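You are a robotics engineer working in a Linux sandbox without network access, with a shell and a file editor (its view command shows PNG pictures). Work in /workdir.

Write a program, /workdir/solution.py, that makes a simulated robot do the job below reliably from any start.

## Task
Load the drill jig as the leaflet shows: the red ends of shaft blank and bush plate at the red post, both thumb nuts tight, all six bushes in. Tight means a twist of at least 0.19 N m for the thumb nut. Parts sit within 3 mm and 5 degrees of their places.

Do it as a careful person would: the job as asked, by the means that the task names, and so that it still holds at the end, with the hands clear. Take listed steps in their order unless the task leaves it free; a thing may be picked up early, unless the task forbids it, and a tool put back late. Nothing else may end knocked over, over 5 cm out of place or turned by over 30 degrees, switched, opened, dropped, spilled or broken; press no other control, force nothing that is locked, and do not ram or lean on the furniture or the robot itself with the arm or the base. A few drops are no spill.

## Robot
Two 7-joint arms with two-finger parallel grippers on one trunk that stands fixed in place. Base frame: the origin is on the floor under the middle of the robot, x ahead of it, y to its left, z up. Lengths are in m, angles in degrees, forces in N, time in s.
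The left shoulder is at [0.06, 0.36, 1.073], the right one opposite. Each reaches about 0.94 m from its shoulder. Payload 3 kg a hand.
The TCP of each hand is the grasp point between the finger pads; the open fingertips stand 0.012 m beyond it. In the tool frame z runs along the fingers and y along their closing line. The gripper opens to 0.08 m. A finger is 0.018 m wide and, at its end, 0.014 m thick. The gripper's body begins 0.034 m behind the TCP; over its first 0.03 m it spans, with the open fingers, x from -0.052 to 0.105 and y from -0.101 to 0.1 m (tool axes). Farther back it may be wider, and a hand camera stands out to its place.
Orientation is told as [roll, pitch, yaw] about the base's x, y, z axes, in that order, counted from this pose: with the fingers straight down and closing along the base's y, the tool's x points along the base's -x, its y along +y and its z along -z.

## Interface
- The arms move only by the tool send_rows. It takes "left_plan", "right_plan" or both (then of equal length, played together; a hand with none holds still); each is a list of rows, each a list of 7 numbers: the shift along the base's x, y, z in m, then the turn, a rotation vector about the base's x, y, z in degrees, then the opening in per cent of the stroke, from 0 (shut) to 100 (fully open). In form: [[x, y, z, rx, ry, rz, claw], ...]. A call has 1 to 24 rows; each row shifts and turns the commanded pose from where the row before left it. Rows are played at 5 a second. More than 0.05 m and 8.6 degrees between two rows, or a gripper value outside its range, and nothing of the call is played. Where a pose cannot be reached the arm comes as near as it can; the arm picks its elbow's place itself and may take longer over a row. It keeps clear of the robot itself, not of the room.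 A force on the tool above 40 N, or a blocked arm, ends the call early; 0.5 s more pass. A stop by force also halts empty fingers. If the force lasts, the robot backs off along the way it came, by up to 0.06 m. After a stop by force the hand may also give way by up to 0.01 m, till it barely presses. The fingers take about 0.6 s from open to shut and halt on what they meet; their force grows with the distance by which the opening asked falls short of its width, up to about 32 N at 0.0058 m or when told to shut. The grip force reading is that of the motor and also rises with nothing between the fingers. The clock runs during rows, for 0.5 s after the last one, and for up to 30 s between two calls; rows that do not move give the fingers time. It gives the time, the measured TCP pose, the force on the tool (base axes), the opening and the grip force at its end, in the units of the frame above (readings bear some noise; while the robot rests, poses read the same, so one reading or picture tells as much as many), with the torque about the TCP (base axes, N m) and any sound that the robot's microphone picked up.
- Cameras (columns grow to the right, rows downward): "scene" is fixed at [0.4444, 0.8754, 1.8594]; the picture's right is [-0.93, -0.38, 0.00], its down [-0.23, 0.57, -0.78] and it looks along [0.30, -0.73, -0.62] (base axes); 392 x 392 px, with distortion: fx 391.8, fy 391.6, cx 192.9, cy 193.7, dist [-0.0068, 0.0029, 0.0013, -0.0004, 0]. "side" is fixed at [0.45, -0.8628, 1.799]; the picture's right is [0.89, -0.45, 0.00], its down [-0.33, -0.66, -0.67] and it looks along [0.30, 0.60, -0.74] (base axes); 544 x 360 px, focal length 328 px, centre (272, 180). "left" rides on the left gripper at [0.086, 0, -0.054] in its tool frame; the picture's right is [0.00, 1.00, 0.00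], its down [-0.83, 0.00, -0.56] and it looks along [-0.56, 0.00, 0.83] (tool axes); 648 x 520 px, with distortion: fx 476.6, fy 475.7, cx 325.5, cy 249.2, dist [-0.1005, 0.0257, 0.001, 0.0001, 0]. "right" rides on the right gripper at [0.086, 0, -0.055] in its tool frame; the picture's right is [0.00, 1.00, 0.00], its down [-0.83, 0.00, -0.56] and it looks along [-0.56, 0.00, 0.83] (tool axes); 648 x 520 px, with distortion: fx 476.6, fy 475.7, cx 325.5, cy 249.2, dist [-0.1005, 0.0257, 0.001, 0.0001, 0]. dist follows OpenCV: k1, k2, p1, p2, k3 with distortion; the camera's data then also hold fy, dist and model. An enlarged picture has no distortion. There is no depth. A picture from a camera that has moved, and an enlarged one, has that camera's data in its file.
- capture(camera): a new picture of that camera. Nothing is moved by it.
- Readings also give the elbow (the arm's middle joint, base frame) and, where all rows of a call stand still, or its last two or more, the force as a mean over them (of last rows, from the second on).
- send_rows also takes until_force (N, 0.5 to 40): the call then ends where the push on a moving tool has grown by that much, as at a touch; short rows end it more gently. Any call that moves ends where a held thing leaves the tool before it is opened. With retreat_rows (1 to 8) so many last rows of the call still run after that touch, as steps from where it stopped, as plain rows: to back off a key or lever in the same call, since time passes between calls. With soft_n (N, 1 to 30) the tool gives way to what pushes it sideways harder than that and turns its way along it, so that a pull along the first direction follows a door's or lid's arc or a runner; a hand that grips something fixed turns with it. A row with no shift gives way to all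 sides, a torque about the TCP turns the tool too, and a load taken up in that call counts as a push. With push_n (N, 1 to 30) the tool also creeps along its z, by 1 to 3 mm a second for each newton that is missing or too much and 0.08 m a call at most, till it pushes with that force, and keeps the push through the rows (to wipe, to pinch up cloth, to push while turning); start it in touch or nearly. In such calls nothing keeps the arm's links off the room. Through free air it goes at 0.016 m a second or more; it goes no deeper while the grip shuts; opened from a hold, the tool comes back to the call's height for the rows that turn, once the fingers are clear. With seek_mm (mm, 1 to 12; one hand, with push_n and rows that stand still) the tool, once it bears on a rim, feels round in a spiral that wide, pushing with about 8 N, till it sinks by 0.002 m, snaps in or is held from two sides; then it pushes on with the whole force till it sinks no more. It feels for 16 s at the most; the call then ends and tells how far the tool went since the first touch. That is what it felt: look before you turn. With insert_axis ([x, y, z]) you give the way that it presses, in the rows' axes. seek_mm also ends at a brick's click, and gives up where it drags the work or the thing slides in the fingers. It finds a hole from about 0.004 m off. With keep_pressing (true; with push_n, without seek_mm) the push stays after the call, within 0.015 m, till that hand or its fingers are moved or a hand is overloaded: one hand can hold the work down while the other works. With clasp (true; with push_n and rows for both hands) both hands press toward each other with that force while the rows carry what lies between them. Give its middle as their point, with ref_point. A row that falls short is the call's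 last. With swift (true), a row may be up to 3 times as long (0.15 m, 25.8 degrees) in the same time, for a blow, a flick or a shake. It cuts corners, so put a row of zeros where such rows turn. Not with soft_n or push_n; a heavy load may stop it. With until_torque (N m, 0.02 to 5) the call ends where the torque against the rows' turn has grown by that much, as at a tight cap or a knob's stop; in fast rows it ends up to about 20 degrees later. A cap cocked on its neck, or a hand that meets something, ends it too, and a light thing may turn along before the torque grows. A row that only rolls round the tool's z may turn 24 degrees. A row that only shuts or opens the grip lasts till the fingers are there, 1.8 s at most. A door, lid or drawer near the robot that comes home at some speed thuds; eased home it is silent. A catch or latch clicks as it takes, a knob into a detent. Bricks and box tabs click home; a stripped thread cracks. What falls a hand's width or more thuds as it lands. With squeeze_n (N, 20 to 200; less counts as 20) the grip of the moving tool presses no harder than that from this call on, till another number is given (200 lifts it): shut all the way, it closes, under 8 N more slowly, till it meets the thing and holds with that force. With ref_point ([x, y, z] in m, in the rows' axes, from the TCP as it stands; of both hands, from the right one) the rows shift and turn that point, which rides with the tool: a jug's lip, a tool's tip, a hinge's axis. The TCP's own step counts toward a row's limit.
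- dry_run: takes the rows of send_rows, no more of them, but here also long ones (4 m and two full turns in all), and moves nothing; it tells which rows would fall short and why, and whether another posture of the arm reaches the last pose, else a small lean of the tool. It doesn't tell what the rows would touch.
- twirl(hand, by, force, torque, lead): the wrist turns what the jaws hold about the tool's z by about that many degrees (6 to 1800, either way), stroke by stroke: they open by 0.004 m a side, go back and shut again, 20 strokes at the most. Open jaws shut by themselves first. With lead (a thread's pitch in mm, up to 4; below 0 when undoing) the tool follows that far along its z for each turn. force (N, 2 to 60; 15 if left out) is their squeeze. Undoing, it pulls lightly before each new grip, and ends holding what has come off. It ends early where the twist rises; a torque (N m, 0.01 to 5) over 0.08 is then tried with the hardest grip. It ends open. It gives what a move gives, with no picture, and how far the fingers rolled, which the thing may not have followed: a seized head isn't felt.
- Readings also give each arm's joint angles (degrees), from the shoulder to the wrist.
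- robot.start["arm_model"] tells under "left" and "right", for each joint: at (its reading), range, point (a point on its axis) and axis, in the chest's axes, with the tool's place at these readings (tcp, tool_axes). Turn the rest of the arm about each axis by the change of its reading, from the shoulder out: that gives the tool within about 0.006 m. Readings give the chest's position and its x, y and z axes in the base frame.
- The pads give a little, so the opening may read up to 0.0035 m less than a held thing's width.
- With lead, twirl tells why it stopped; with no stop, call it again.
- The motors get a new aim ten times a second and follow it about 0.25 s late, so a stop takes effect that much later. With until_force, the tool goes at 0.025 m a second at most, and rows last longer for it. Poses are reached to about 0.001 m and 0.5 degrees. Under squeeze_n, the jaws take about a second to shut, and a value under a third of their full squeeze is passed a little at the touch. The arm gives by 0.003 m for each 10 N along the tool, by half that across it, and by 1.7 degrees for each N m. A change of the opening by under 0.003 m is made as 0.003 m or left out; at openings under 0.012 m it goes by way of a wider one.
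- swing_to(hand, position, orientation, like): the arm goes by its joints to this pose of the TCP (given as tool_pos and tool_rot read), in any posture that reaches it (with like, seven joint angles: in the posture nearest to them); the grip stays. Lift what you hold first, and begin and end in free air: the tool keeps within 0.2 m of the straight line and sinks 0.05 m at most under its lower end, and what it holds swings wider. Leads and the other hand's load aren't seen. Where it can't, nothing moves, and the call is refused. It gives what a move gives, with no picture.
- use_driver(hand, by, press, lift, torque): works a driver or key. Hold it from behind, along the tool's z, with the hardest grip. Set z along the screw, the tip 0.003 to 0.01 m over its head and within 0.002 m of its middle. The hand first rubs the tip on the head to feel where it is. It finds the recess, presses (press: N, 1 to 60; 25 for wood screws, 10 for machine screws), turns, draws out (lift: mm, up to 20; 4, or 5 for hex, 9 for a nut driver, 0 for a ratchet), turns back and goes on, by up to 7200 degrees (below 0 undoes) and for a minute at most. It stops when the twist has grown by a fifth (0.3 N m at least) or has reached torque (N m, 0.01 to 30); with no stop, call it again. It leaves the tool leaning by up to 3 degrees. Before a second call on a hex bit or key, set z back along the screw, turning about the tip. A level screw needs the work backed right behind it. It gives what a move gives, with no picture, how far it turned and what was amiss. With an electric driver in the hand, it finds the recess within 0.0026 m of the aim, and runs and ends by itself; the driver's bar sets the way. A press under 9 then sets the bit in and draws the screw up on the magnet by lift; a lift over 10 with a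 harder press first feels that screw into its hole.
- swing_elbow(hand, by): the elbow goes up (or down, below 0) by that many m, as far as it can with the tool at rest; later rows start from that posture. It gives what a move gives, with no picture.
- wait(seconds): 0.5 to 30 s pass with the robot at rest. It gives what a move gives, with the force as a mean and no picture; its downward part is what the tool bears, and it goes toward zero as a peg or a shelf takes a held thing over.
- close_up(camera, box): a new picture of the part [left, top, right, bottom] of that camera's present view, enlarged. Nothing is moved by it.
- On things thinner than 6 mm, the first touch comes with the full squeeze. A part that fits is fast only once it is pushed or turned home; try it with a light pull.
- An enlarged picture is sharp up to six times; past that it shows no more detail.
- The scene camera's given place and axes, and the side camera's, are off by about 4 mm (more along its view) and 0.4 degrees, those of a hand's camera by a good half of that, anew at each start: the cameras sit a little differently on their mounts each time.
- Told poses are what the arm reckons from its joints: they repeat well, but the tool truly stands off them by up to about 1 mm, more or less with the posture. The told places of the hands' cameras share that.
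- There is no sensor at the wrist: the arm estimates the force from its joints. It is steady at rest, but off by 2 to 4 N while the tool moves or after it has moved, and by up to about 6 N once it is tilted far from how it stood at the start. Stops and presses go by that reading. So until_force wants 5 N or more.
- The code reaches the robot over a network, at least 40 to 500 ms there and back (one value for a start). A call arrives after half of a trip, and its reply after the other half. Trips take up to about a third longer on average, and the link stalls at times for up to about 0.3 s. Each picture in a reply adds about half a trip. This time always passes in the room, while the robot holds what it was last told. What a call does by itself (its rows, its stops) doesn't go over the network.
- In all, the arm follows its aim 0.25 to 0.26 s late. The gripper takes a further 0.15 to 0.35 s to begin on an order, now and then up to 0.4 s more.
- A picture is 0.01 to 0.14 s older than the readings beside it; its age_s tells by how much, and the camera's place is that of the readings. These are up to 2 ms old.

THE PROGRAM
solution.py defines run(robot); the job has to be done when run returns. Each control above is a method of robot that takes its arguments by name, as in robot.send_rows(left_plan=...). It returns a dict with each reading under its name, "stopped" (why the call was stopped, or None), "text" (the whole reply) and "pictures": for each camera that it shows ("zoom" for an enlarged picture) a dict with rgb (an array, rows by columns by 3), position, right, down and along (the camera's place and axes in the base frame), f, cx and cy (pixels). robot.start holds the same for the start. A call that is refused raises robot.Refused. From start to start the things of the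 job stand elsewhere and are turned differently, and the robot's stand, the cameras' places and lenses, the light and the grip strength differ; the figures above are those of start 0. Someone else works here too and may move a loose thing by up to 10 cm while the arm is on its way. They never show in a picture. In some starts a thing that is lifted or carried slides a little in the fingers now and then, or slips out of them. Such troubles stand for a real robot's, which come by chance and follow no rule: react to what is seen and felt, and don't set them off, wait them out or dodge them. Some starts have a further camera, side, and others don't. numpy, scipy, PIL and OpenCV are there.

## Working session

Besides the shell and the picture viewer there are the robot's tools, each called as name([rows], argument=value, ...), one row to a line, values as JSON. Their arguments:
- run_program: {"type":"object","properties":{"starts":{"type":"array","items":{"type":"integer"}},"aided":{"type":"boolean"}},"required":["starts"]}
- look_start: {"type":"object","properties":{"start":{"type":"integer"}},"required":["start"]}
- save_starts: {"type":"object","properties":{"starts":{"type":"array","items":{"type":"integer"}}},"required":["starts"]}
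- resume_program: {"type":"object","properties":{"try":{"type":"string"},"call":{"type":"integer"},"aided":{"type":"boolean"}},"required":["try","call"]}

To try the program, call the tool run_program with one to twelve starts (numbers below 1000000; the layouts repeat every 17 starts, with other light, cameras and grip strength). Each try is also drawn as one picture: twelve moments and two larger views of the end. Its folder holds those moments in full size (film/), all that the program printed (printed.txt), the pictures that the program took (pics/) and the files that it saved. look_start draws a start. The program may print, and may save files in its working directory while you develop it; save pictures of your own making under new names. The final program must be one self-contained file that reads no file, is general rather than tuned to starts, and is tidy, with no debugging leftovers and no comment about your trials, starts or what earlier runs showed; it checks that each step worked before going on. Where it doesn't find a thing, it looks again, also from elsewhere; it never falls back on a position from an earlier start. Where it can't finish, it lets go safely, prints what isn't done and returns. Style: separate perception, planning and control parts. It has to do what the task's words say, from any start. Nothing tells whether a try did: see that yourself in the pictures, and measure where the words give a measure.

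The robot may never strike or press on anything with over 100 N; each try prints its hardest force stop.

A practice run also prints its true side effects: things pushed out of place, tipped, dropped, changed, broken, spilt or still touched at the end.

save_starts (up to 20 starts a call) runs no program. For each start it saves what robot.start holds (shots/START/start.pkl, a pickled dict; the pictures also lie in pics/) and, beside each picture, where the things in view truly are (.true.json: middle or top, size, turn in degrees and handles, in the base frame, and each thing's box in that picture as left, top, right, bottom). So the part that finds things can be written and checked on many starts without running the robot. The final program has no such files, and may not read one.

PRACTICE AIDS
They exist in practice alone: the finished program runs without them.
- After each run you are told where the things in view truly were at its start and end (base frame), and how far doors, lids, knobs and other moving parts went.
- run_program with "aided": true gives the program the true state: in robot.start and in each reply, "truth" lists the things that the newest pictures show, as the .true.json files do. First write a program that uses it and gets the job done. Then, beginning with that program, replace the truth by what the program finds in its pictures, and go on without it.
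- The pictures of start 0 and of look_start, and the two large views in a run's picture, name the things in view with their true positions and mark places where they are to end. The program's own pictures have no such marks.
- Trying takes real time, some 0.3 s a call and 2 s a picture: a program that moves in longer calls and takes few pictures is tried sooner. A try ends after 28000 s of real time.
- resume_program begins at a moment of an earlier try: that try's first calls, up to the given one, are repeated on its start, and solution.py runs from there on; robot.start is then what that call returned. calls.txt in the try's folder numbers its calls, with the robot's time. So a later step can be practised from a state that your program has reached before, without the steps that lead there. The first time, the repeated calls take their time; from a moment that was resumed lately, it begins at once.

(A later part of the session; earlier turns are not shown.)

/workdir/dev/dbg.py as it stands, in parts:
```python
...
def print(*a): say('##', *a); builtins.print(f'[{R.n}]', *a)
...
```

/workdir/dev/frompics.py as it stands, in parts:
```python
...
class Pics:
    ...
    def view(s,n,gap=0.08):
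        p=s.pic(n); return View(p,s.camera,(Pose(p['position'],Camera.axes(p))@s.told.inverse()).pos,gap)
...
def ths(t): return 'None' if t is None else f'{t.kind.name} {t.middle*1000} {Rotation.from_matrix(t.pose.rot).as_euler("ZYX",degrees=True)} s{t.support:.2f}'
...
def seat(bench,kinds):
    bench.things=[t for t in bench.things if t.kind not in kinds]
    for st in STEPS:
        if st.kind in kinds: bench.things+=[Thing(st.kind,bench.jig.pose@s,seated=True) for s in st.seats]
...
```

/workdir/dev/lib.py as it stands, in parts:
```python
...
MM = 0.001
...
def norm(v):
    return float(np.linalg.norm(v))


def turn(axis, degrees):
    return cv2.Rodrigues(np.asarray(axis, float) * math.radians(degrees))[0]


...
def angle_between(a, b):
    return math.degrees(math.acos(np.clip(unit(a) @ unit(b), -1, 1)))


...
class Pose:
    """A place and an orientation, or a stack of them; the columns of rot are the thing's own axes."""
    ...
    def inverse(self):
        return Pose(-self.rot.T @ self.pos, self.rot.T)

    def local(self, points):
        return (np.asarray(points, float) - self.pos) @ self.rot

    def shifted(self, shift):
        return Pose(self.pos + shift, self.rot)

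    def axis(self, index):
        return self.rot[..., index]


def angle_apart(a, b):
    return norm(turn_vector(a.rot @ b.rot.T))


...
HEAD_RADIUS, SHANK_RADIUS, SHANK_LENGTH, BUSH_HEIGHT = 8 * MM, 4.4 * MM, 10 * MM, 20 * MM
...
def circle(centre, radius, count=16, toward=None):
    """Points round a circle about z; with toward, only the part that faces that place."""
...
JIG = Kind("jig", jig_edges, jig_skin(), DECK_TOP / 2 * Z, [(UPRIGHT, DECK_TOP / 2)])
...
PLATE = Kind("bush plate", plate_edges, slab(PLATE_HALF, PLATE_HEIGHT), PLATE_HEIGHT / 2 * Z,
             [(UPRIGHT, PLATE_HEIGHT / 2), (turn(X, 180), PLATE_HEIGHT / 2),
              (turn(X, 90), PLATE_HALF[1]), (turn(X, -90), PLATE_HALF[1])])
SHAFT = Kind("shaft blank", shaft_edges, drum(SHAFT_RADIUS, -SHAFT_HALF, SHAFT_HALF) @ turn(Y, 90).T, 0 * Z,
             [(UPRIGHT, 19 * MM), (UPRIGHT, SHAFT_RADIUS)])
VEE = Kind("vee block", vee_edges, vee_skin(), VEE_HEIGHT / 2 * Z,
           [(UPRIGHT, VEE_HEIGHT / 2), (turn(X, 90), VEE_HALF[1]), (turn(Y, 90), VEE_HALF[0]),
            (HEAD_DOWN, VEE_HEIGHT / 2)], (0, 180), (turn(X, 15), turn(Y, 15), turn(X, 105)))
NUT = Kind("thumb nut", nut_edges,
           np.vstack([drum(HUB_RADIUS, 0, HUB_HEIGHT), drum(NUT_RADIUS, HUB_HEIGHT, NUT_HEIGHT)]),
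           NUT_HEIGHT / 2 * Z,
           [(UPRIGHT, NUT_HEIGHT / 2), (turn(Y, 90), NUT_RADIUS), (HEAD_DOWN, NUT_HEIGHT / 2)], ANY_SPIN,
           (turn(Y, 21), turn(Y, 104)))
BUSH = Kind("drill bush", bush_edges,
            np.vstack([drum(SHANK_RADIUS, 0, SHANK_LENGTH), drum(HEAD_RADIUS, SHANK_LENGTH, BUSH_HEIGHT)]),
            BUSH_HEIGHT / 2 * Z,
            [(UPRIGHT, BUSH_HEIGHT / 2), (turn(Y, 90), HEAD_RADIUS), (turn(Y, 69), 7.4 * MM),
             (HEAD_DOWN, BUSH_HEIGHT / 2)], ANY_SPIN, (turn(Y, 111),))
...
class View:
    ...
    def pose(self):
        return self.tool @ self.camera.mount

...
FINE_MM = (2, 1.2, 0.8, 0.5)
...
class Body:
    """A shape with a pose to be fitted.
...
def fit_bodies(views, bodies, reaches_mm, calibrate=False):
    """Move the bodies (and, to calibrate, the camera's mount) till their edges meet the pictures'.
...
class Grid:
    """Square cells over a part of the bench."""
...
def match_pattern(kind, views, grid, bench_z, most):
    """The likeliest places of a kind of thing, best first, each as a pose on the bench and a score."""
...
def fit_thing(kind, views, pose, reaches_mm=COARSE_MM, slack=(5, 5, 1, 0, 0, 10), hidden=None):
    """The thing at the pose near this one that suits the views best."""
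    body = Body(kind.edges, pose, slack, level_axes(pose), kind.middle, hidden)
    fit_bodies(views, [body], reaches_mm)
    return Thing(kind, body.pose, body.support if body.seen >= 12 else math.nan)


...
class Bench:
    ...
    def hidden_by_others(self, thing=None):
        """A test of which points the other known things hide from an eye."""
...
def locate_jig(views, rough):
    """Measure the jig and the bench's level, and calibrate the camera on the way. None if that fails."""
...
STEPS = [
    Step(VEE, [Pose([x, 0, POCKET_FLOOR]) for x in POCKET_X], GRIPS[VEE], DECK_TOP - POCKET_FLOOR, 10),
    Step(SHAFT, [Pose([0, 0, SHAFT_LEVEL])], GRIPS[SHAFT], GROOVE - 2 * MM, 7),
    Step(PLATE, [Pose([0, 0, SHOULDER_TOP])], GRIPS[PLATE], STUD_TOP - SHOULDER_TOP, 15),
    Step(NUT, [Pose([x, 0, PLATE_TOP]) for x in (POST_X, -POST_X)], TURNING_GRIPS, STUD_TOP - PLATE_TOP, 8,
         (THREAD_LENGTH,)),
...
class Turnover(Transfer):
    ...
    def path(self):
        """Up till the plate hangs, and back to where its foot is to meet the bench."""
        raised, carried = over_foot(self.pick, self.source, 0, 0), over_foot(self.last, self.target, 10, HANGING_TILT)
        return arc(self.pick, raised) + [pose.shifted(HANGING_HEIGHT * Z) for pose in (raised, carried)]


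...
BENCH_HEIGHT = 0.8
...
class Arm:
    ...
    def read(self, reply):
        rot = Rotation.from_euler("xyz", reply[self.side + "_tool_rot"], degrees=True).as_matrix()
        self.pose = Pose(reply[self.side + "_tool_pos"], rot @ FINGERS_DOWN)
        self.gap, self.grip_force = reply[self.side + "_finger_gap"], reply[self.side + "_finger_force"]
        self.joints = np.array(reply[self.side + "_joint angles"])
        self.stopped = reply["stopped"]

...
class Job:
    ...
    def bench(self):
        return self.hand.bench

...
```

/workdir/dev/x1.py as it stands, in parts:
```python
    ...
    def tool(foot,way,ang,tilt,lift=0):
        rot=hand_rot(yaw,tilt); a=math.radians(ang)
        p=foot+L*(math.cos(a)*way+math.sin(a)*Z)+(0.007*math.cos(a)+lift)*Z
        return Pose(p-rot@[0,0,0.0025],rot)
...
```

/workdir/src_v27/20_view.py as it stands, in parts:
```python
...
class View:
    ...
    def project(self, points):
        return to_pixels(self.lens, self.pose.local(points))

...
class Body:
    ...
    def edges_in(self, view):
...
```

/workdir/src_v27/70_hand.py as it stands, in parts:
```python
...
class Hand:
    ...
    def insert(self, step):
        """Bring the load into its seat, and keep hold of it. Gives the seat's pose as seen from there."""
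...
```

```bash
cd /workdir; ls src; cat src/5*.py src/6*.py | head -420
```

```text
00_head.py
10_shapes.py
20_view.py
30_survey.py
40_bench.py
50_plan.py
60_arm.py
70_hand.py
80_job.py


# ======================================================================================
# Planning: grips, clearance and reach
# ======================================================================================

STROKE, FINGER_REACH = 80 * MM, 12 * MM
ROOMS_TO_PICK, ROOM_TO_LET_GO = ((4 * MM, 0.0), (2 * MM, 2.5)), 2.2 * MM
# Coming closer to something than a margin, and lower over it than the headroom, costs that much.
MARGINS, MARGIN_COSTS = np.array([12, 8, 4, 2, 0]) * MM, np.array([0.5, 1.5, 4.0, 14.0, math.inf])
FINGER_HEADROOM, BODY_HEADROOM = 0.9 * MM, np.array([8, 6, 4, 2.5, 1.5]) * MM
TRAVEL_HEADROOM, ROUGH_STRIDE = 12 * MM, 23
DETOUR_COST, EASY_COST, WORST_COST = 4.0, 17.0, 85.0


def hand_body():
    """Points on the palm, the camera and the wrist, in the tool's axes."""
    palm = blocks(((-20, -101, -95), (20, 101, -34.5)), step=6 * MM)
    palm[:, 0] *= np.interp(palm[:, 2], (-90 * MM, -34.5 * MM), (1.6, 1.0))
    lens = block((-13 * MM, -13 * MM, -25 * MM), (13 * MM, 13 * MM, 0), 5 * MM) @ turn(Y, -34).T
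    rest = blocks(((-53, -16, -80), (-29, 16, -45)), ((25, -13, -90), (80, 13, -63)), step=6 * MM)
    return np.vstack([palm, lens + [84 * MM, 0, -56 * MM], rest, drum(45 * MM, -0.2, -0.105, 12 * MM)])


HAND_BODY = hand_body()
FINGERS = np.vstack([block(*box, 3.5 * MM) for box in finger_boxes(2 * MM)])
FINGER_SHIFTS = np.sign(FINGERS) * Y / 2


def finger_skin(gap, stride=1):
    """Points on the fingers at an opening, or at each of an array of openings."""
    return FINGERS[::stride] + np.multiply.outer(gap - 2 * MM, FINGER_SHIFTS[::stride])


@dataclass(eq=False)
class Grip:
    """A way to hold a thing: the tool's pose in the thing's axes, and the width between the pads.

    With sweep, the tool stands that far off the thing's middle, and the fingers draw it in.
    A grip that isn't firm may let the thing swivel, and serves only to carry it to a free spot.
    """
    tool: Pose
    width: float
    cost: float
    sweep: float = 0.0
    firm: bool = True

    @property
    def least_gap(self):
        """With the fingers closer than this, the thing isn't held this way."""
        return self.width - 3.5 * MM if self.firm else 5 * MM

    def gap(self, room):
        return self.width + 2 * (self.sweep + room)

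    def gaps(self, room):
        """The openings that the fingers go through as they close."""
        return np.linspace(self.gap(room), self.width, 2 if np.max(self.sweep) > 3 * MM else 1)


def round_grips(radius, z0, z1):
    """Grips across a round wall that reaches from z0 to z1."""
    wall = np.linspace(z0, z1, 20)[:, None] * Z
    tilts = np.array([6, 12, 21, 30, 38, 45, 52, 60, 69, 90, 135, 142, 150])
    for tilt, back, aside in product([0, *tilts, *-tilts, 180], np.arange(2, 13, 1.5), (0, 3, -3, 6, -6, 8.5, -8.5)):
        rot = hand_rot(0, tilt)
        tool = Pose(wall.mean(axis=0) - rot @ [aside * MM, 0, back * MM], rot)
        x, _, z = tool.local(wall).T / MM
        held = ((np.abs(x) < 8.6) & (z < 11.6)).mean() * (z1 - z0) / MM
        if held > 4.2:
            cost = 0.25 * max(8 - held, 0) ** 2 + min(abs(tilt) / 15, 3) + abs(aside) / 4 + 0.1 * abs(back - 6.5)
            yield Grip(tool, 2 * radius, cost)


def vee_grips():
    for yaw, half, cost in ((0, VEE_HALF[1], 0), (90, VEE_HALF[0], 2)):
        for tilt, back, aside in product(range(-180, 180, 5), (8, 11, 14, 17), (0, 5, -5)):
            rot = hand_rot(yaw, tilt)
            tool = Pose(VEE.middle - rot @ [aside * MM, 0, back * MM], rot)
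            shallow = 0.05 * (back - 10) ** 2
            yield Grip(tool, 2 * half, cost + shallow + abs(aside) / 4 + min(abs(tilt) / 3, 12))


def bar_grips(heights_mm, width):
    for yaw, along, (index, height) in product((0, 180), range(-48, 49, 8), enumerate(heights_mm)):
        yield Grip(Pose([along * MM, 0, height * MM], hand_rot(yaw)), width, (along / 14) ** 2 + index ** 2)


def end_grips(yaw):
    """Deep grips at the plate's ends; at yaw 0 the plate lies on the camera's side."""
    for end in (0, 180):
        tool = Pose(0 * Z, turn(Z, end)) @ Pose([132 * MM, 0, 14 * MM], hand_rot(yaw))
        yield Grip(tool, 2 * PLATE_HALF[1], 0.0)


def face_down(grips):
    """The same grips for a plate that lies upside down."""
    return [Grip(FACE_DOWN @ grip.tool, grip.width, grip.cost) for grip in grips]


def pinches(thing, rot, draws, count=80):
    """A stack of grips on a small thing, with the tool turned like this; the tools are in the base frame."""
    points = thing.pose(thing.kind.skin) @ rot
    low, high = points[:, 1].min(), points[:, 1].max()
    patches = points[points[:, 1] < low + 0.15 * MM], points[points[:, 1] > high - 0.15 * MM]
    ends = [patch.mean(axis=0) for patch in patches]
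    aside, back, sweep = draws.uniform(-1, 1, (3, count))
    sweep *= abs(sweep) * (5 if thing.upright else 10) * MM
    tcps = (ends[0] + ends[1]) / 2 + np.stack([8 * MM * aside, sweep, 6 * MM * back - 8 * MM], axis=1)
    on_pads = [np.minimum(9 * MM - abs(patch[:, :1] - tcps[:, 0]), 12 * MM - (patch[:, 2:] - tcps[:, 2]))
               for patch in patches]
    inside = np.minimum(*(on_pad.max(axis=0) for on_pad in on_pads)) / MM
    cost = 4 + angle_between(ends[1] - ends[0], Y) / 8 + angle_between(rot[:, 2], -Z) / 15 + abs(sweep) / (3 * MM)
    cost += np.where(inside > 1.5, 0.4 * np.maximum(4 - inside, 0) ** 2, math.inf) + 12 * (thing.kind is VEE)
    return Grip(Pose(tcps @ rot.T, [rot] * count), np.full(count, high - low), cost, abs(sweep), firm=False)


def by_cost(grips):
    return sorted(grips, key=lambda grip: grip.cost)


GRIPS = {
    VEE: by_cost(vee_grips()),
    SHAFT: by_cost(bar_grips((4, 6.5, 8.5), 2 * SHAFT_RADIUS)),
    PLATE: by_cost(bar_grips((14.5, 17, 20, 21), 2 * PLATE_HALF[1])),
    NUT: by_cost(round_grips(NUT_RADIUS, HUB_HEIGHT + 0.7 * MM, NUT_HEIGHT - 0.7 * MM)),
    BUSH: by_cost(round_grips(HEAD_RADIUS, SHANK_LENGTH + 0.7 * MM, BUSH_HEIGHT - 0.7 * MM)),
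}
TURNING_GRIPS = [grip for grip in GRIPS[NUT] if grip.tool.rot[2, 2] < -0.999 and abs(grip.tool.pos[0]) < 1 * MM]
FACE_DOWN, END_OVER_END = (Pose(PLATE_HEIGHT * Z, turn(axis, 180)) for axis in (X, Y))
RAISING_GRIPS, LAYING_GRIPS = face_down(end_grips(0)), list(end_grips(180))
LANE_ROOM = PLATE_HALF[1] + 4 * MM
# A plate that hangs by its end is carried this high. The tool tilts so that the foot trails, by up to that much.
HANGING_HEIGHT, HANGING_TILT, TRAIL = 15 * MM, -22, 55 * MM


@dataclass(eq=False)
class Step:
    """A step of the leaflet.

    seats are in the jig's axes, in the order to fill them. A thing first meets the jig at entry
    over its seat, is pushed in with push newtons, and may be let go any of shorts over its seat.
    """
    kind: Kind
    seats: list
    grips: list
    entry: float
    push: float
    shorts: tuple = (0.0,)


STEPS = [
    Step(VEE, [Pose([x, 0, POCKET_FLOOR]) for x in POCKET_X], GRIPS[VEE], DECK_TOP - POCKET_FLOOR, 10),
    Step(SHAFT, [Pose([0, 0, SHAFT_LEVEL])], GRIPS[SHAFT], GROOVE - 2 * MM, 7),
    Step(PLATE, [Pose([0, 0, SHOULDER_TOP])], GRIPS[PLATE], STUD_TOP - SHOULDER_TOP, 15),
    Step(NUT, [Pose([x, 0, PLATE_TOP]) for x in (POST_X, -POST_X)], TURNING_GRIPS, STUD_TOP - PLATE_TOP, 8,
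         (THREAD_LENGTH,)),
    Step(BUSH, [Pose([x, 0, PLATE_TOP - SHANK_LENGTH]) for x in BUSH_HOLE_X], GRIPS[BUSH], SHANK_LENGTH, 10,
         (0.0, 2 * MM, 4 * MM)),
]


class Reach:
    """Which tool poses suit the arm."""

    WRIST_BACK, WRIST_ASIDE, WRIST_RADIUS = 0.207, 0.088, 0.07

    def __init__(self, shoulder):
        self.shoulder = shoulder

    def wrist(self, tool):
        """Where the forearm ends."""
        along = tool.axis(2)
        behind = tool.pos - self.WRIST_BACK * along
        inward = self.shoulder - behind
        return behind + self.WRIST_ASIDE * unit(inward - (inward * along).sum(axis=-1, keepdims=True) * along)

    def middle_yaw(self, tool):
        """The yaw at which the last joint is in the middle of its range."""
        return heading(tool.pos - self.shoulder) + 45

    def angles(self, tool):
        """The tool's yaw, tilt and roll; of the yaws a full turn apart, the one that the last joint can give."""
        angles, middle = hand_angles(tool.rot), self.middle_yaw(tool)
        angles[0] = middle + wrap(angles[0] - middle)
        return angles

    def stretch(self, tool):
        return np.linalg.norm(self.wrist(tool) - self.shoulder, axis=-1)

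    def between(self, start, goal, shares):
        """Poses on the way from start to goal; it is straight unless that leads out of reach."""
        first, last = self.angles(start), self.angles(goal)
        most = max(0.68, self.stretch(start), self.stretch(goal))
        poses = [Pose(start.pos + share * (goal.pos - start.pos), hand_rot(*(first + share * (last - first))))
                 for share in shares]
        return [pose.shifted(max(self.stretch(pose) - most, 0) * unit(self.shoulder - self.wrist(pose)) * [1, 1, 0])
                for pose in poses]

    def cost(self, tool):
        stretch = self.stretch(tool)
        twist = abs(wrap(heading(tool.axis(1)) - 90 - self.middle_yaw(tool)))
        cost = np.maximum(stretch - 0.66, 0) / (10 * MM) + np.maximum(twist - 135, 0) / 10
        return np.where((0.2 < stretch) & (stretch < 0.703) & (twist < 158), cost, math.inf)

    def poses_to_see(self, camera, point, yaw, tilt, distance):
        """The tool poses in reach that show point, those nearest to this yaw, tilt and distance first."""
        ways = product(range(-180, 180, 15), (0, 12, -12, 24), (0, 0.04))
        poses = [(camera.tool_to_see(point, hand_rot(yaw + more_yaw, tilt + more_tilt), distance + farther),
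                  abs(more_yaw) / 60 + abs(more_tilt) / 4 + farther / 0.02) for more_yaw, more_tilt, farther in ways]
        costs = [cost + self.cost(pose) for pose, cost in poses]
        return [poses[index][0] for index in np.argsort(costs, kind="stable") if costs[index] < math.inf]


@dataclass(eq=False)
class Transfer:
    """A thing's way from source to target; both poses are spun to suit the grip.

    seat is the step's seat that target stands for, or None for a place on the bench.
    """
    grip: Grip
    source: Pose
    target: Pose
    seat: Pose
    room: float
    short: float
    cost: float

    @property
    def pick(self):
        return self.source @ self.grip.tool

    @property
    def way_up(self):
        """The direction that the fingers come from: above, or along the faces of a thing that leans."""
        closing = self.pick.axis(1) * self.grip.firm
        return unit(Z - closing[2] * closing)


@dataclass(eq=False)
class Turnover(Transfer):
    """A plate's way end over end, swivelling between the pads; it is let go with the tool at last."""
    last: Pose

    @property
    def path(self):
        """Up till the plate hangs, and back to where its foot is to meet the bench."""
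        raised, carried = over_foot(self.pick, self.source, 0, 0), over_foot(self.last, self.target, 10, HANGING_TILT)
        return arc(self.pick, raised) + [pose.shifted(HANGING_HEIGHT * Z) for pose in (raised, carried)]


def over_foot(tool, plate, beyond_mm, tilt):
    """Where the tool that holds a lying plate by one end stands once it has raised it on the other."""
    inward = (plate(PLATE.middle) - tool.pos) * [1, 1, 0]
    length = norm(inward) + PLATE_HALF[0]
    return Pose(tool.pos + (length + beyond_mm * MM) * unit(inward) + length * Z,
                hand_rot(hand_angles(tool.rot)[0], tilt))


def arc(low, high):
    """Poses after low on a quarter ellipse that rises from there and comes level at high."""
    yaw, tilt, _ = hand_angles(high.rot)
    return [Pose(low.pos + (high.pos - low.pos) * (math.sin(angle) * Z + (1 - math.cos(angle)) * (X + Y)),
                 hand_rot(yaw, tilt * math.sin(angle))) for angle in np.radians(range(10, 91, 10))]


@dataclass(eq=False)
class Slide:
    """A plate's way out of a tight place: the shut fingers press on it at pick, and draw it along way."""
    pick: Pose
    way: np.ndarray
    seat = None


def cost_of(transfer):
    return transfer.cost if transfer else WORST_COST


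class Planner:
    """Plans for one thing among the others as they now stand."""

    def __init__(self, bench, reach, thing=None):
        self.bench, self.reach, self.thing = bench, reach, thing
        heights = bench.heights(without=thing)
        self.tops = np.stack([bench.z + grown(heights, margin) for margin in MARGINS], axis=-1)
        self.spins = np.array([turn(Z, spin) for spin in (thing.kind.spins if thing else (0,))])
        self.known_holds = {}

    def headroom(self, points):
        """For each margin, how far the lowest of these points is over what lies under it."""
        return (points[..., 2:] - self.tops[self.bench.grid.cells_of(points)]).min(axis=-2)

    def wrist_is_clear(self, tools):
        return self.headroom(self.reach.wrist(tools)[..., None, :])[..., 0] > self.reach.WRIST_RADIUS

    def costs_of(self, tools, gaps, stride=1):
        """How awkward each of a stack of tool poses is; infinite if it is out of reach or touches something.

        A stride over one tries only some of the hand's points, and so gives a lower bound.
        """
        lean = np.degrees(np.arccos(np.clip(-tools.rot[:, 2, 2], -1, 1)))
        costs = self.reach.cost(tools) + np.maximum(lean - 35, 0) / 10 + 5 * abs(tools.rot[:, 2, 1])
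        fingers = np.concatenate([finger_skin(gap, stride) for gap in gaps], axis=-2)
        for skin, least in ((fingers, FINGER_HEADROOM), (HAND_BODY[::stride], BODY_HEADROOM)):
            costs += np.where(self.headroom(tools.each(skin)) < least, MARGIN_COSTS, 0).sum(axis=1)
        camera_looks_down = tools.rot[:, 2, 0] > -0.64
        return np.where(self.wrist_is_clear(tools) & camera_looks_down, costs, math.inf)

    def holds(self, pose, grip, room, lift=0.0, spun=True):
        """The best spins of a pose at which the hand has room for this grip: cost, spun pose and tool pose."""
        key = pose, grip, room, lift
        if key not in self.known_holds:
            self.known_holds[key] = list(self.find_holds(pose, grip, room, lift, spun))
        return self.known_holds[key]

    def find_holds(self, pose, grip, room, lift, spun):
        rots = pose.rot @ (self.spins if spun else self.spins[:1])
        ups = rots[:, 2] @ grip.tool.rot
        most_roll = 0.08 if grip.firm and len(self.spins) > 2 else 0.62
        rots = rots[(abs(ups[:, 1]) < most_roll) & (ups[:, 2] < -0.55)]
        if len(rots):
            tools = Pose(pose.pos + rots @ grip.tool.pos + lift * Z, rots @ grip.tool.rot)
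            bounds = self.costs_of(tools, grip.gaps(room), ROUGH_STRIDE)
            best = [index for index in np.argsort(bounds)[:8] if bounds[index] < math.inf]
            for index, cost in zip(best, self.costs_of(tools[best], grip.gaps(room)) if best else ()):
                if cost < math.inf:
                    yield cost, Pose(pose.pos, rots[index]), tools[index]

    def transfer(self, source, goals, grips, below, avoid=()):
        """The cheapest way from source to one of the goals that costs less than below, or None.

        A goal is a cost, a pose, how far over it the thing is let go, and the seat that it is.
        avoid lists tool poses that have failed before.
        """
        best, least = None, min((goal[0] for goal in goals), default=math.inf)
        for grip in grips:
            picks = [(grip.cost + more + cost + 10 * sum(are_alike(tool, other) for other in avoid), pose, tool, room)
                     for room, more in ROOMS_TO_PICK if grip.cost + more + least < below
                     for cost, pose, tool in self.holds(source, grip, room, spun=grip.firm)]
            picks = sorted(picks, key=lambda pick: pick[0])[:12]
            for goal_cost, pose, short, seat in goals:
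                if not picks or picks[0][0] + goal_cost >= below:
                    continue
                for pick, place in product(picks, self.holds(pose, grip, ROOM_TO_LET_GO, short)):
                    twist = abs(wrap(heading(pick[2].axis(1)) - heading(place[2].axis(1))))
                    cost = pick[0] + place[0] + goal_cost + twist / 360
                    if cost < below:
                        below, best = cost, Transfer(grip, pick[1], place[1], seat, pick[3], short, cost)
        return best

    def best_pinch(self, angles, draws):
        """The roomiest pinch with the tool at this yaw, tilt and roll: its cost, a lower bound of that, and itself."""
        stack = pinches(self.thing, hand_rot(*angles), draws)
        gaps = stack.gaps(ROOMS_TO_PICK[-1][0])
        bounds = stack.cost + self.costs_of(stack.tool, gaps, ROUGH_STRIDE)
        few = np.argsort(bounds)[:4 if bounds.min() < WORST_COST else 1]
        costs = stack.cost[few] + self.costs_of(stack.tool[few], gaps[:, few])
        index = few[costs.argmin()]
        tool = self.thing.pose.inverse() @ stack.tool[index]
        return costs.min(), bounds.min(), Grip(tool, stack.width[index], stack.cost[index], stack.sweep[index], False)

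    @cached_property
    def roomy_pinches(self):
        """Pinches that have room, found by drawing many at random and then more round the best."""
        draws, found = np.random.default_rng(self.bench.surveys), []
        shares = draws.uniform(-1, 1, (2000, 3))
        tries = shares * abs(shares) ** [0, 0.5, 1] * [180, 42, 28]
        for scatter in (6, 3, 0):
            found += [(*self.best_pinch(angles, draws), angles) for angles in tries]
            found.sort(key=lambda pinch: pinch[:2])
            tries = [angles + draws.normal(0, scatter, 3) for *_, angles in found[:40] for _ in range(15)]
        return by_cost(grip for cost, _, grip, _ in found[:300] if cost < WORST_COST)

    @cached_property
    def room(self):
        """For each cell of the bench, how far it is to the next thing."""
        return ndimage.distance_transform_edt((self.tops[..., -1] < self.bench.z + 3 * MM) & self.bench.area) * CELL

    def free_spots(self, room, count=2, apart=0.06):
        """Places on the bench, in easy reach, that have the most room."""
        bench, spots = self.bench, []
        away = np.linalg.norm(bench.grid.places - self.thing.middle[:2], axis=2)
        stretch = np.linalg.norm(bench.grid.places - self.reach.shoulder[:2], axis=2)
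        merit = np.minimum(room, 0.06) - 0.04 * away - 0.15 * np.maximum(stretch - 0.58, 0)
        while len(spots) < count:
            place = bench.grid.places[np.unravel_index(merit.argmax(), merit.shape)]
            merit[np.linalg.norm(bench.grid.places - place, axis=2) < apart] = -1
            spots.append(np.array([*place, bench.z]))
        return spots

    def stopovers(self, step, goals, rests):
        """Goals on the bench from which the thing can go on to the goals, or can be turned further upright.

        A thing on its side is easiest to raise if its top points toward the robot.
        """
        found = []
        for spot, rest in product(self.free_spots(self.room), rests):
            for pose in resting_poses(step.kind, rest, spot):
                onward = pose.rot[2, 2] > -0.1 and self.transfer(pose, goals, step.grips, EASY_COST)
                gain = pose.rot[2, 2] - self.thing.pose.rot[2, 2]
                if onward:
                    found.append((onward.cost, pose, 0.0, None))
                elif gain > -0.1 and not self.thing.upright:
                    away = pose.axis(2)[:2] @ unit((spot - self.reach.shoulder)[:2])
                    found.append((EASY_COST * (1 if gain > 0.3 else 2) + 4 * (1 + away), pose, 0.0, None))
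        return sorted(found, key=lambda goal: goal[0])

    def goals_at(self, step, seats):
        return [(0.3 * rank + (short - step.shorts[0]) / MM, self.bench.jig.pose @ seat, short, seat)
                for rank, seat in enumerate(seats) for short in step.shorts]

    def way_in(self, step, seats, avoid=()):
        """The thing's way straight to one of the seats, or None."""
        return self.transfer(self.thing.pose, self.goals_at(step, seats), step.grips, WORST_COST, avoid)

    def way_out(self, step, seats, below=WORST_COST, avoid=()):
        """A small thing's way to a better place to start from, or None."""
        kind, source, best = step.kind, self.thing.pose, None
        goals = self.goals_at(step, seats)[:6]
        rests = sorted(kind.ways_to_let_go, key=lambda rest: abs(rest[0][2, 2] - source.rot[2, 2]))
```

```bash
cd /workdir; grep -n "LEAST_HELD_SUPPORT\|LEAST_SUPPORT =\|FINE_MM\b.*=\|def is_sure" -A1 src/*.py | head -20; grep -n "def look(" -A14 src/70_hand.py; cat > dev/t81.py <<'E'
import sys; sys.path.insert(0,'dev')
from frompics import *
t0=time.time()
P=Pics('runs/047_start81')
print(P.nums[:20])
grid = Grid((0.3, -0.7), (1.0, 0.2), 3 * MM)
rough=match_pattern(JIG,[P.view(P.nums[1])],grid,BENCH_HEIGHT,1)
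print(rough and rough[0][1])
if not rough or rough[0][1]<0.82: rough=match_pattern(JIG,[P.view(P.nums[0])],grid,BENCH_HEIGHT,1)
views=P.views(P.nums[2],P.nums[14]); bench=locate_jig(views,rough[0][0]); print(bench.jig.pose.pos,time.time()-t0)
seat(bench,(VEE,SHAFT,PLATE,NUT))
seats=[bench.jig.pose@s for s in STEPS[-1].seats]
for n in (416,441,464,506,561,584):
    v=P.view(n,0.024); c=v.tool.pos
    s=min(seats,key=lambda s:norm((s.pos-c)[:2]))
    fit=fit_thing(BUSH,[v],s,FINE_MM,(0.6,0.6,1.5,1,1,1),bench.hidden_by_others())
    print(n,ths(fit),(fit.middle-s(BUSH.middle))*1000,angle_apart(fit.pose,s),'tilt',angle_between(v.tool.axis(2),-Z))
for n in (406,430,455,497,552,575):
    v=P.view(n,0.0145); tool=v.tool
    s=min(seats,key=lambda s:norm((s.pos-tool.pos)[:2]))
    hold=tool.inverse()@s.shifted((SHANK_LENGTH+15*MM)*Z)
    out=[]
    for swivel in range(-42,43,7):
        start = (tool @ Pose(0 * Z, turn(Y, swivel)) @ hold)
        body = Body(BUSH.edges, start, (1, 0.3, 1.5, 0.3, 3, 0.3), tool.rot, hold.local(6 * MM * Z))
        fit_bodies([v], [body], FINE_MM); out.append('%d:%.2f(%.0f)'%(swivel,body.support,angle_between(body.pose.axis(2),Z)))
    print(n,hold.pos*1000,' '.join(out))
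print(time.time()-t0)
E
python3 dev/t81.py
```

```text
src/20_view.py:152:FINE_MM = (2, 1.2, 0.8, 0.5)
src/20_view.py-153-COARSE_MM = (4, 3, *FINE_MM)
--
src/30_survey.py:9:SURE_BY, LEAST_SUPPORT, LEAST_HELD_SUPPORT = 0.2, 0.5, 0.35
src/30_survey.py-10-
--
src/30_survey.py:216:def is_sure(thing):
src/30_survey.py-217-    return thing.support > LOOKS[thing.kind].least_support + SURE_BY
--
src/30_survey.py:251:    return pose if support > LEAST_HELD_SUPPORT else None
src/30_survey.py-252-
--
src/40_bench.py:224:    fit_bodies(views, bodies, FINE_MM, calibrate=True)
src/40_bench.py-225-    return Bench(Thing(JIG, jig.pose, seated=True), jig.pose.pos[2]) if jig.support > 0.4 else None
39:    def look(self, points=None):
40-        """A view from where the hand stands, enlarged round the points if there are any."""
41-        if points is None:
42-            picture = self.robot.capture(camera="right")["pictures"]["right"]
43-        else:
44-            box = self.camera.box_round(self.arm.pose, points)
45-            picture = self.robot.close_up(camera="right", box=box)["pictures"]["zoom"]
46-        return View(picture, self.camera, self.arm.pose.pos, self.arm.gap)
47-
48-    def look_round(self, kind, pose, room=12 * MM):
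49-        """A view of a thing that should be about here."""
50-        size = kind.size + room
51-        return self.look(pose(kind.middle) + size * np.vstack([np.eye(3), -np.eye(3)]) if size < 0.1 else None)
52-
53-    def skin(self):
[1, 5, 8, 10, 13, 16, 18, 21, 25, 27, 30, 32, 35, 37, 40, 43, 45, 48, 51, 54]
0.9938324689865112
[ 0.6 -0.3  0.8] 8.636411190032959
416 drill bush [ 623.  -205.8  856.2] [-89.9   0.2   0.1] s0.58 [-0.1  0.1 -0.5] 0.19576504419853238 tilt 33.80491766873484
441 drill bush [ 623.2 -233.3  856.7] [-89.9   0.6  -0.1] s1.00 [-0.  -0.4 -0. ] 0.6487437880691432 tilt 7.250233917624669
464 drill bush [ 623.1 -260.2  857.5] [-89.9   0.4   0.2] s1.00 [-0.  -0.3  0.8] 0.4193917615523948 tilt 0.9020596848532645
506 drill bush [ 623.1 -313.9  857. ] [-89.9  -0.2   0.4] s0.98 [-0.2 -0.   0.3] 0.4705337207242002 tilt 1.134410074261091
561 drill bush [ 623.5 -352.9  857.7] [-89.9  -0.3  -0.4] s1.00 [ 0.2 -0.   1. ] 0.47731757679146747 tilt 6.472087639345247
584 drill bush [ 623.1 -287.1  857. ] [-89.9   0.6   0.2] s1.00 [-0.1 -0.3  0.3] 0.5923494995923995 tilt 0.9597764574435882
406 [ 6.7 -0.5 22.2] -42:0.30(41) -35:0.33(31) -28:0.45(27) -21:0.43(21) -14:0.15(13) -7:0.43(3) 0:0.68(3) 7:0.60(5) 14:0.51(12) 21:0.22(20) 28:0.38(29) 35:0.35(35) 42:0.36(42)
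430 [-1.2 -0.5 22.8] -42:0.44(43) -35:0.50(35) -28:0.48(29) -21:0.36(20) -14:0.68(9) -7:0.92(0) 0:0.93(0) 7:0.95(0) 14:0.36(11) 21:0.34(21) 28:0.34(25) 35:0.29(31) 42:0.16(42)
455 [-1.7 -0.5 22.1] -42:0.37(42) -35:0.49(35) -28:0.45(26) -21:0.46(19) -14:0.44(14) -7:0.86(1) 0:0.85(1) 7:0.85(0) 14:0.38(14) 21:0.28(20) 28:0.27(28) 35:0.23(37) 42:0.27(43)
497 [-0.1  0.5 22.9] -42:0.44(42) -35:0.54(34) -28:0.46(29) -21:0.46(20) -14:0.44(13) -7:0.54(6) 0:0.83(0) 7:0.85(0) 14:0.28(14) 21:0.29(21) 28:0.28(30) 35:0.32(36) 42:0.32(40)
552 [-3.3  0.8 23.6] -42:0.26(42) -35:0.57(36) -28:0.52(26) -21:0.57(21) -14:0.37(15) -7:0.60(3) 0:0.65(0) 7:0.78(1) 14:0.29(13) 21:0.28(21) 28:0.27(31) 35:0.19(36) 42:0.22(42)
575 [ 0.2  0.3 22.4] -42:0.57(41) -35:0.53(34) -28:0.70(29) -21:0.47(24) -14:0.49(10) -7:0.78(1) 0:0.82(1) 7:0.83(0) 14:0.45(12) 21:0.48(19) 28:0.39(27) 35:0.33(37) 42:0.33(41)
9.203394412994385
```

```bash
cd /workdir; sed -n 150,260p src/20_view.py; cat > dev/t81b.py <<'E'
exec(open('dev/t81.py').read().split("for n in (416")[0])
import itertools
tiles=[]
for n in (406,497):
    v=P.view(n,0.0145); tool=v.tool
    s=min(seats,key=lambda s:norm((s.pos-tool.pos)[:2]))
    hold=tool.inverse()@s.shifted((SHANK_LENGTH+15*MM)*Z)
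    res=[]
    head=hold((SHANK_LENGTH+BUSH_HEIGHT)/2*Z); print('head in tool',head*1000)
    t1=time.time()
    for swivel,dx,dz in itertools.product(range(-42,43,7),(-3,0,3),(-3,0,3)):
        start = tool @ Pose(head+np.array([dx,0,dz])*MM, turn(Y, swivel)) @ hold.shifted(-head)
        body = Body(BUSH.edges, start, (1, 0.3, 1.5, 0.3, 3, 0.3), tool.rot, hold.local(6 * MM * Z))
        fit_bodies([v], [body], FINE_MM); res.append((body.support,swivel,dx,dz,angle_between(body.pose.axis(2),Z),body.seen,body))
    res.sort(key=lambda r:-r[0]); print(n,time.time()-t1)
    for r in res[:8]: print('  %.2f sw%d dx%d dz%d tilt%.0f seen %s'%r[:6], (tool.inverse()@r[6].pose)((SHANK_LENGTH+BUSH_HEIGHT)/2*Z)*1000)
    for r in (res[0],[r for r in res if r[1:4]==(0,0,0)][0]):
        im=cv2.resize(P.pic(n)['rgb'][:,:,::-1],None,fx=4,fy=4,interpolation=cv2.INTER_CUBIC)
        pts=r[6].edges_in(v)[0]
        uv=v.project(pts); uv=uv[0] if isinstance(uv,tuple) else uv
        for u in uv: cv2.circle(im,(int(u[0]*4+2),int(u[1]*4+2)),2,(0,255,255),-1)
        tiles.append(im[330*4:470*4,270*4:385*4])
cv2.imwrite('dev/m81c.png',np.hstack(tiles))
E
python3 dev/t81b.py
```

```text
# How far from the model's edges a fit looks for the picture's, round by round.
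FINE_MM = (2, 1.2, 0.8, 0.5)
COARSE_MM = (4, 3, *FINE_MM)


def in_si(step):
    """Three shifts in mm and three turns in degrees, as metres and radians."""
    return np.array(step) * ([MM] * 3 + [math.pi / 180] * 3)


class Body:
    """A shape with a pose to be fitted.

    slack says how far the pose may be off: three shifts (mm) and three turns (degrees),
    along the columns of axes and about pivot, a point of the shape.
    """

    def __init__(self, edges, pose, slack, axes=np.eye(3), pivot=(0, 0, 0), hidden=None):
        self.edges, self.pose, self.axes, self.pivot, self.hidden = edges, pose, axes, pivot, hidden
        self.slack = in_si(slack)
        self.support, self.seen = 0.0, 0

    def edges_in(self, view):
        edges = self.edges(self.pose.local(view.pose.pos)) + [np.empty((2, 0, 3))]
        points, ways = map(np.vstack, zip(*edges))
        points, ways = self.pose(points), ways @ self.pose.rot.T
        shown = view.shows(points)
        if self.hidden is not None:
            shown &= ~self.hidden(view.pose.pos, points)
        return points[shown], ways[shown]


def nudged(pose, step, axes, pivot):
    rot = Rotation.from_rotvec(axes @ step[3:]).as_matrix()
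    return Pose(pivot + rot @ (pose.pos - pivot) + axes @ step[:3], rot @ pose.rot)


def fit_bodies(views, bodies, reaches_mm, calibrate=False):
    """Move the bodies (and, to calibrate, the camera's mount) till their edges meet the pictures'.

    Leaves in each body how many edge points were in view and the share of them that fit.
    """
    mount_slack = np.array([6 * MM] * 3 + [0.01] * 3) * calibrate
    slack = np.concatenate([body.slack for body in bodies] + [mount_slack])
    moved = np.zeros(len(slack))
    for reach in np.array(reaches_mm) * MM:
        rows, misses, owners = [], [], []
        for view in views:
            for index, body in enumerate(bodies):
                points, ways = body.edges_in(view)
                if len(points) == 0:
                    continue
                miss, slopes = view.match_edges(points, ways, reach)
                row = np.zeros((len(points), len(bodies) + 1, 2, 3))
                arms = points - body.pose(body.pivot)
                row[:, index] = np.stack([slopes, np.cross(arms, slopes)], axis=1) @ body.axes
                arms = points - view.pose.pos
                row[:, -1] = -np.stack([slopes, np.cross(arms, slopes)], axis=1) @ view.tool.rot
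                rows.append(row.reshape(len(points), -1) * slack)
                misses.append(miss)
                owners.append(np.full(len(points), index))
        if not rows:
            return
        rows, misses, owners = np.vstack(rows), np.concatenate(misses), np.concatenate(owners)
        found, misses = np.isfinite(misses), np.nan_to_num(misses)
        step, spread = np.zeros(len(slack)), reach / 3
        for _ in range(5):
            weight = found / (spread ** 2 + (misses - rows @ step) ** 2) / 4
            normal = rows.T @ (rows * weight[:, None]) + np.eye(len(slack))
            step = np.linalg.solve(normal, rows.T @ (weight * misses) - moved)
        moved += step
        fits = found & (np.abs(misses - rows @ step) < 0.35 * MM)
        steps = (step * slack).reshape(-1, 6)
        for index, body in enumerate(bodies):
            body.pose = nudged(body.pose, steps[index], body.axes, body.pose(body.pivot))
            body.seen = int((owners == index).sum())
            body.support = fits[owners == index].sum() / max(body.seen, 1)
        camera = views[0].camera
        camera.mount = nudged(camera.mount, steps[-1], np.eye(3), camera.mount.pos)


[1, 5, 8, 10, 13, 16, 18, 21, 25, 27, 30, 32, 35, 37, 40, 43, 45, 48, 51, 54]
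0.9938324689865112
[ 0.6 -0.3  0.8] 12.172911643981934
head in tool [-0.9 -0.5  9.2]
406 0.6557145118713379
  0.87 sw-21 dx-3 dz3 tilt22 seen 71 [-2.3 -0.2 13.4]
  0.87 sw-28 dx0 dz3 tilt24 seen 68 [-1.  -0.1 12.5]
  0.87 sw-21 dx0 dz3 tilt23 seen 67 [-1.3 -0.1 12.6]
  0.86 sw-14 dx0 dz3 tilt22 seen 71 [-1.5 -0.1 12.8]
  0.84 sw-28 dx-3 dz3 tilt23 seen 69 [-2.2 -0.1 13.3]
  0.71 sw-14 dx-3 dz3 tilt15 seen 73 [-3.2 -0.2 13.2]
  0.71 sw-21 dx3 dz0 tilt25 seen 69 [ 1.3 -0.1 10.4]
  0.70 sw0 dx-3 dz-3 tilt4 seen 53 [-3.1 -0.1  4.4]
head in tool [0.1 0.5 7.9]
497 0.9032254219055176
  0.88 sw7 dx3 dz-3 tilt0 seen 65 [2.1 0.1 6.4]
  0.86 sw0 dx3 dz-3 tilt1 seen 65 [2.2 0.1 6.3]
  0.86 sw0 dx3 dz0 tilt1 seen 65 [1.9 0.1 6.6]
  0.83 sw0 dx0 dz0 tilt0 seen 65 [0.9 0.2 7.2]
  0.82 sw7 dx0 dz0 tilt0 seen 67 [0.7 0.2 7.4]
  0.65 sw-7 dx3 dz-3 tilt4 seen 62 [3.1 0.3 6. ]
  0.64 sw7 dx0 dz-3 tilt6 seen 69 [-0.2  0.2  7.3]
  0.64 sw0 dx-3 dz0 tilt1 seen 66 [-1.1  0.3  8.8]
```

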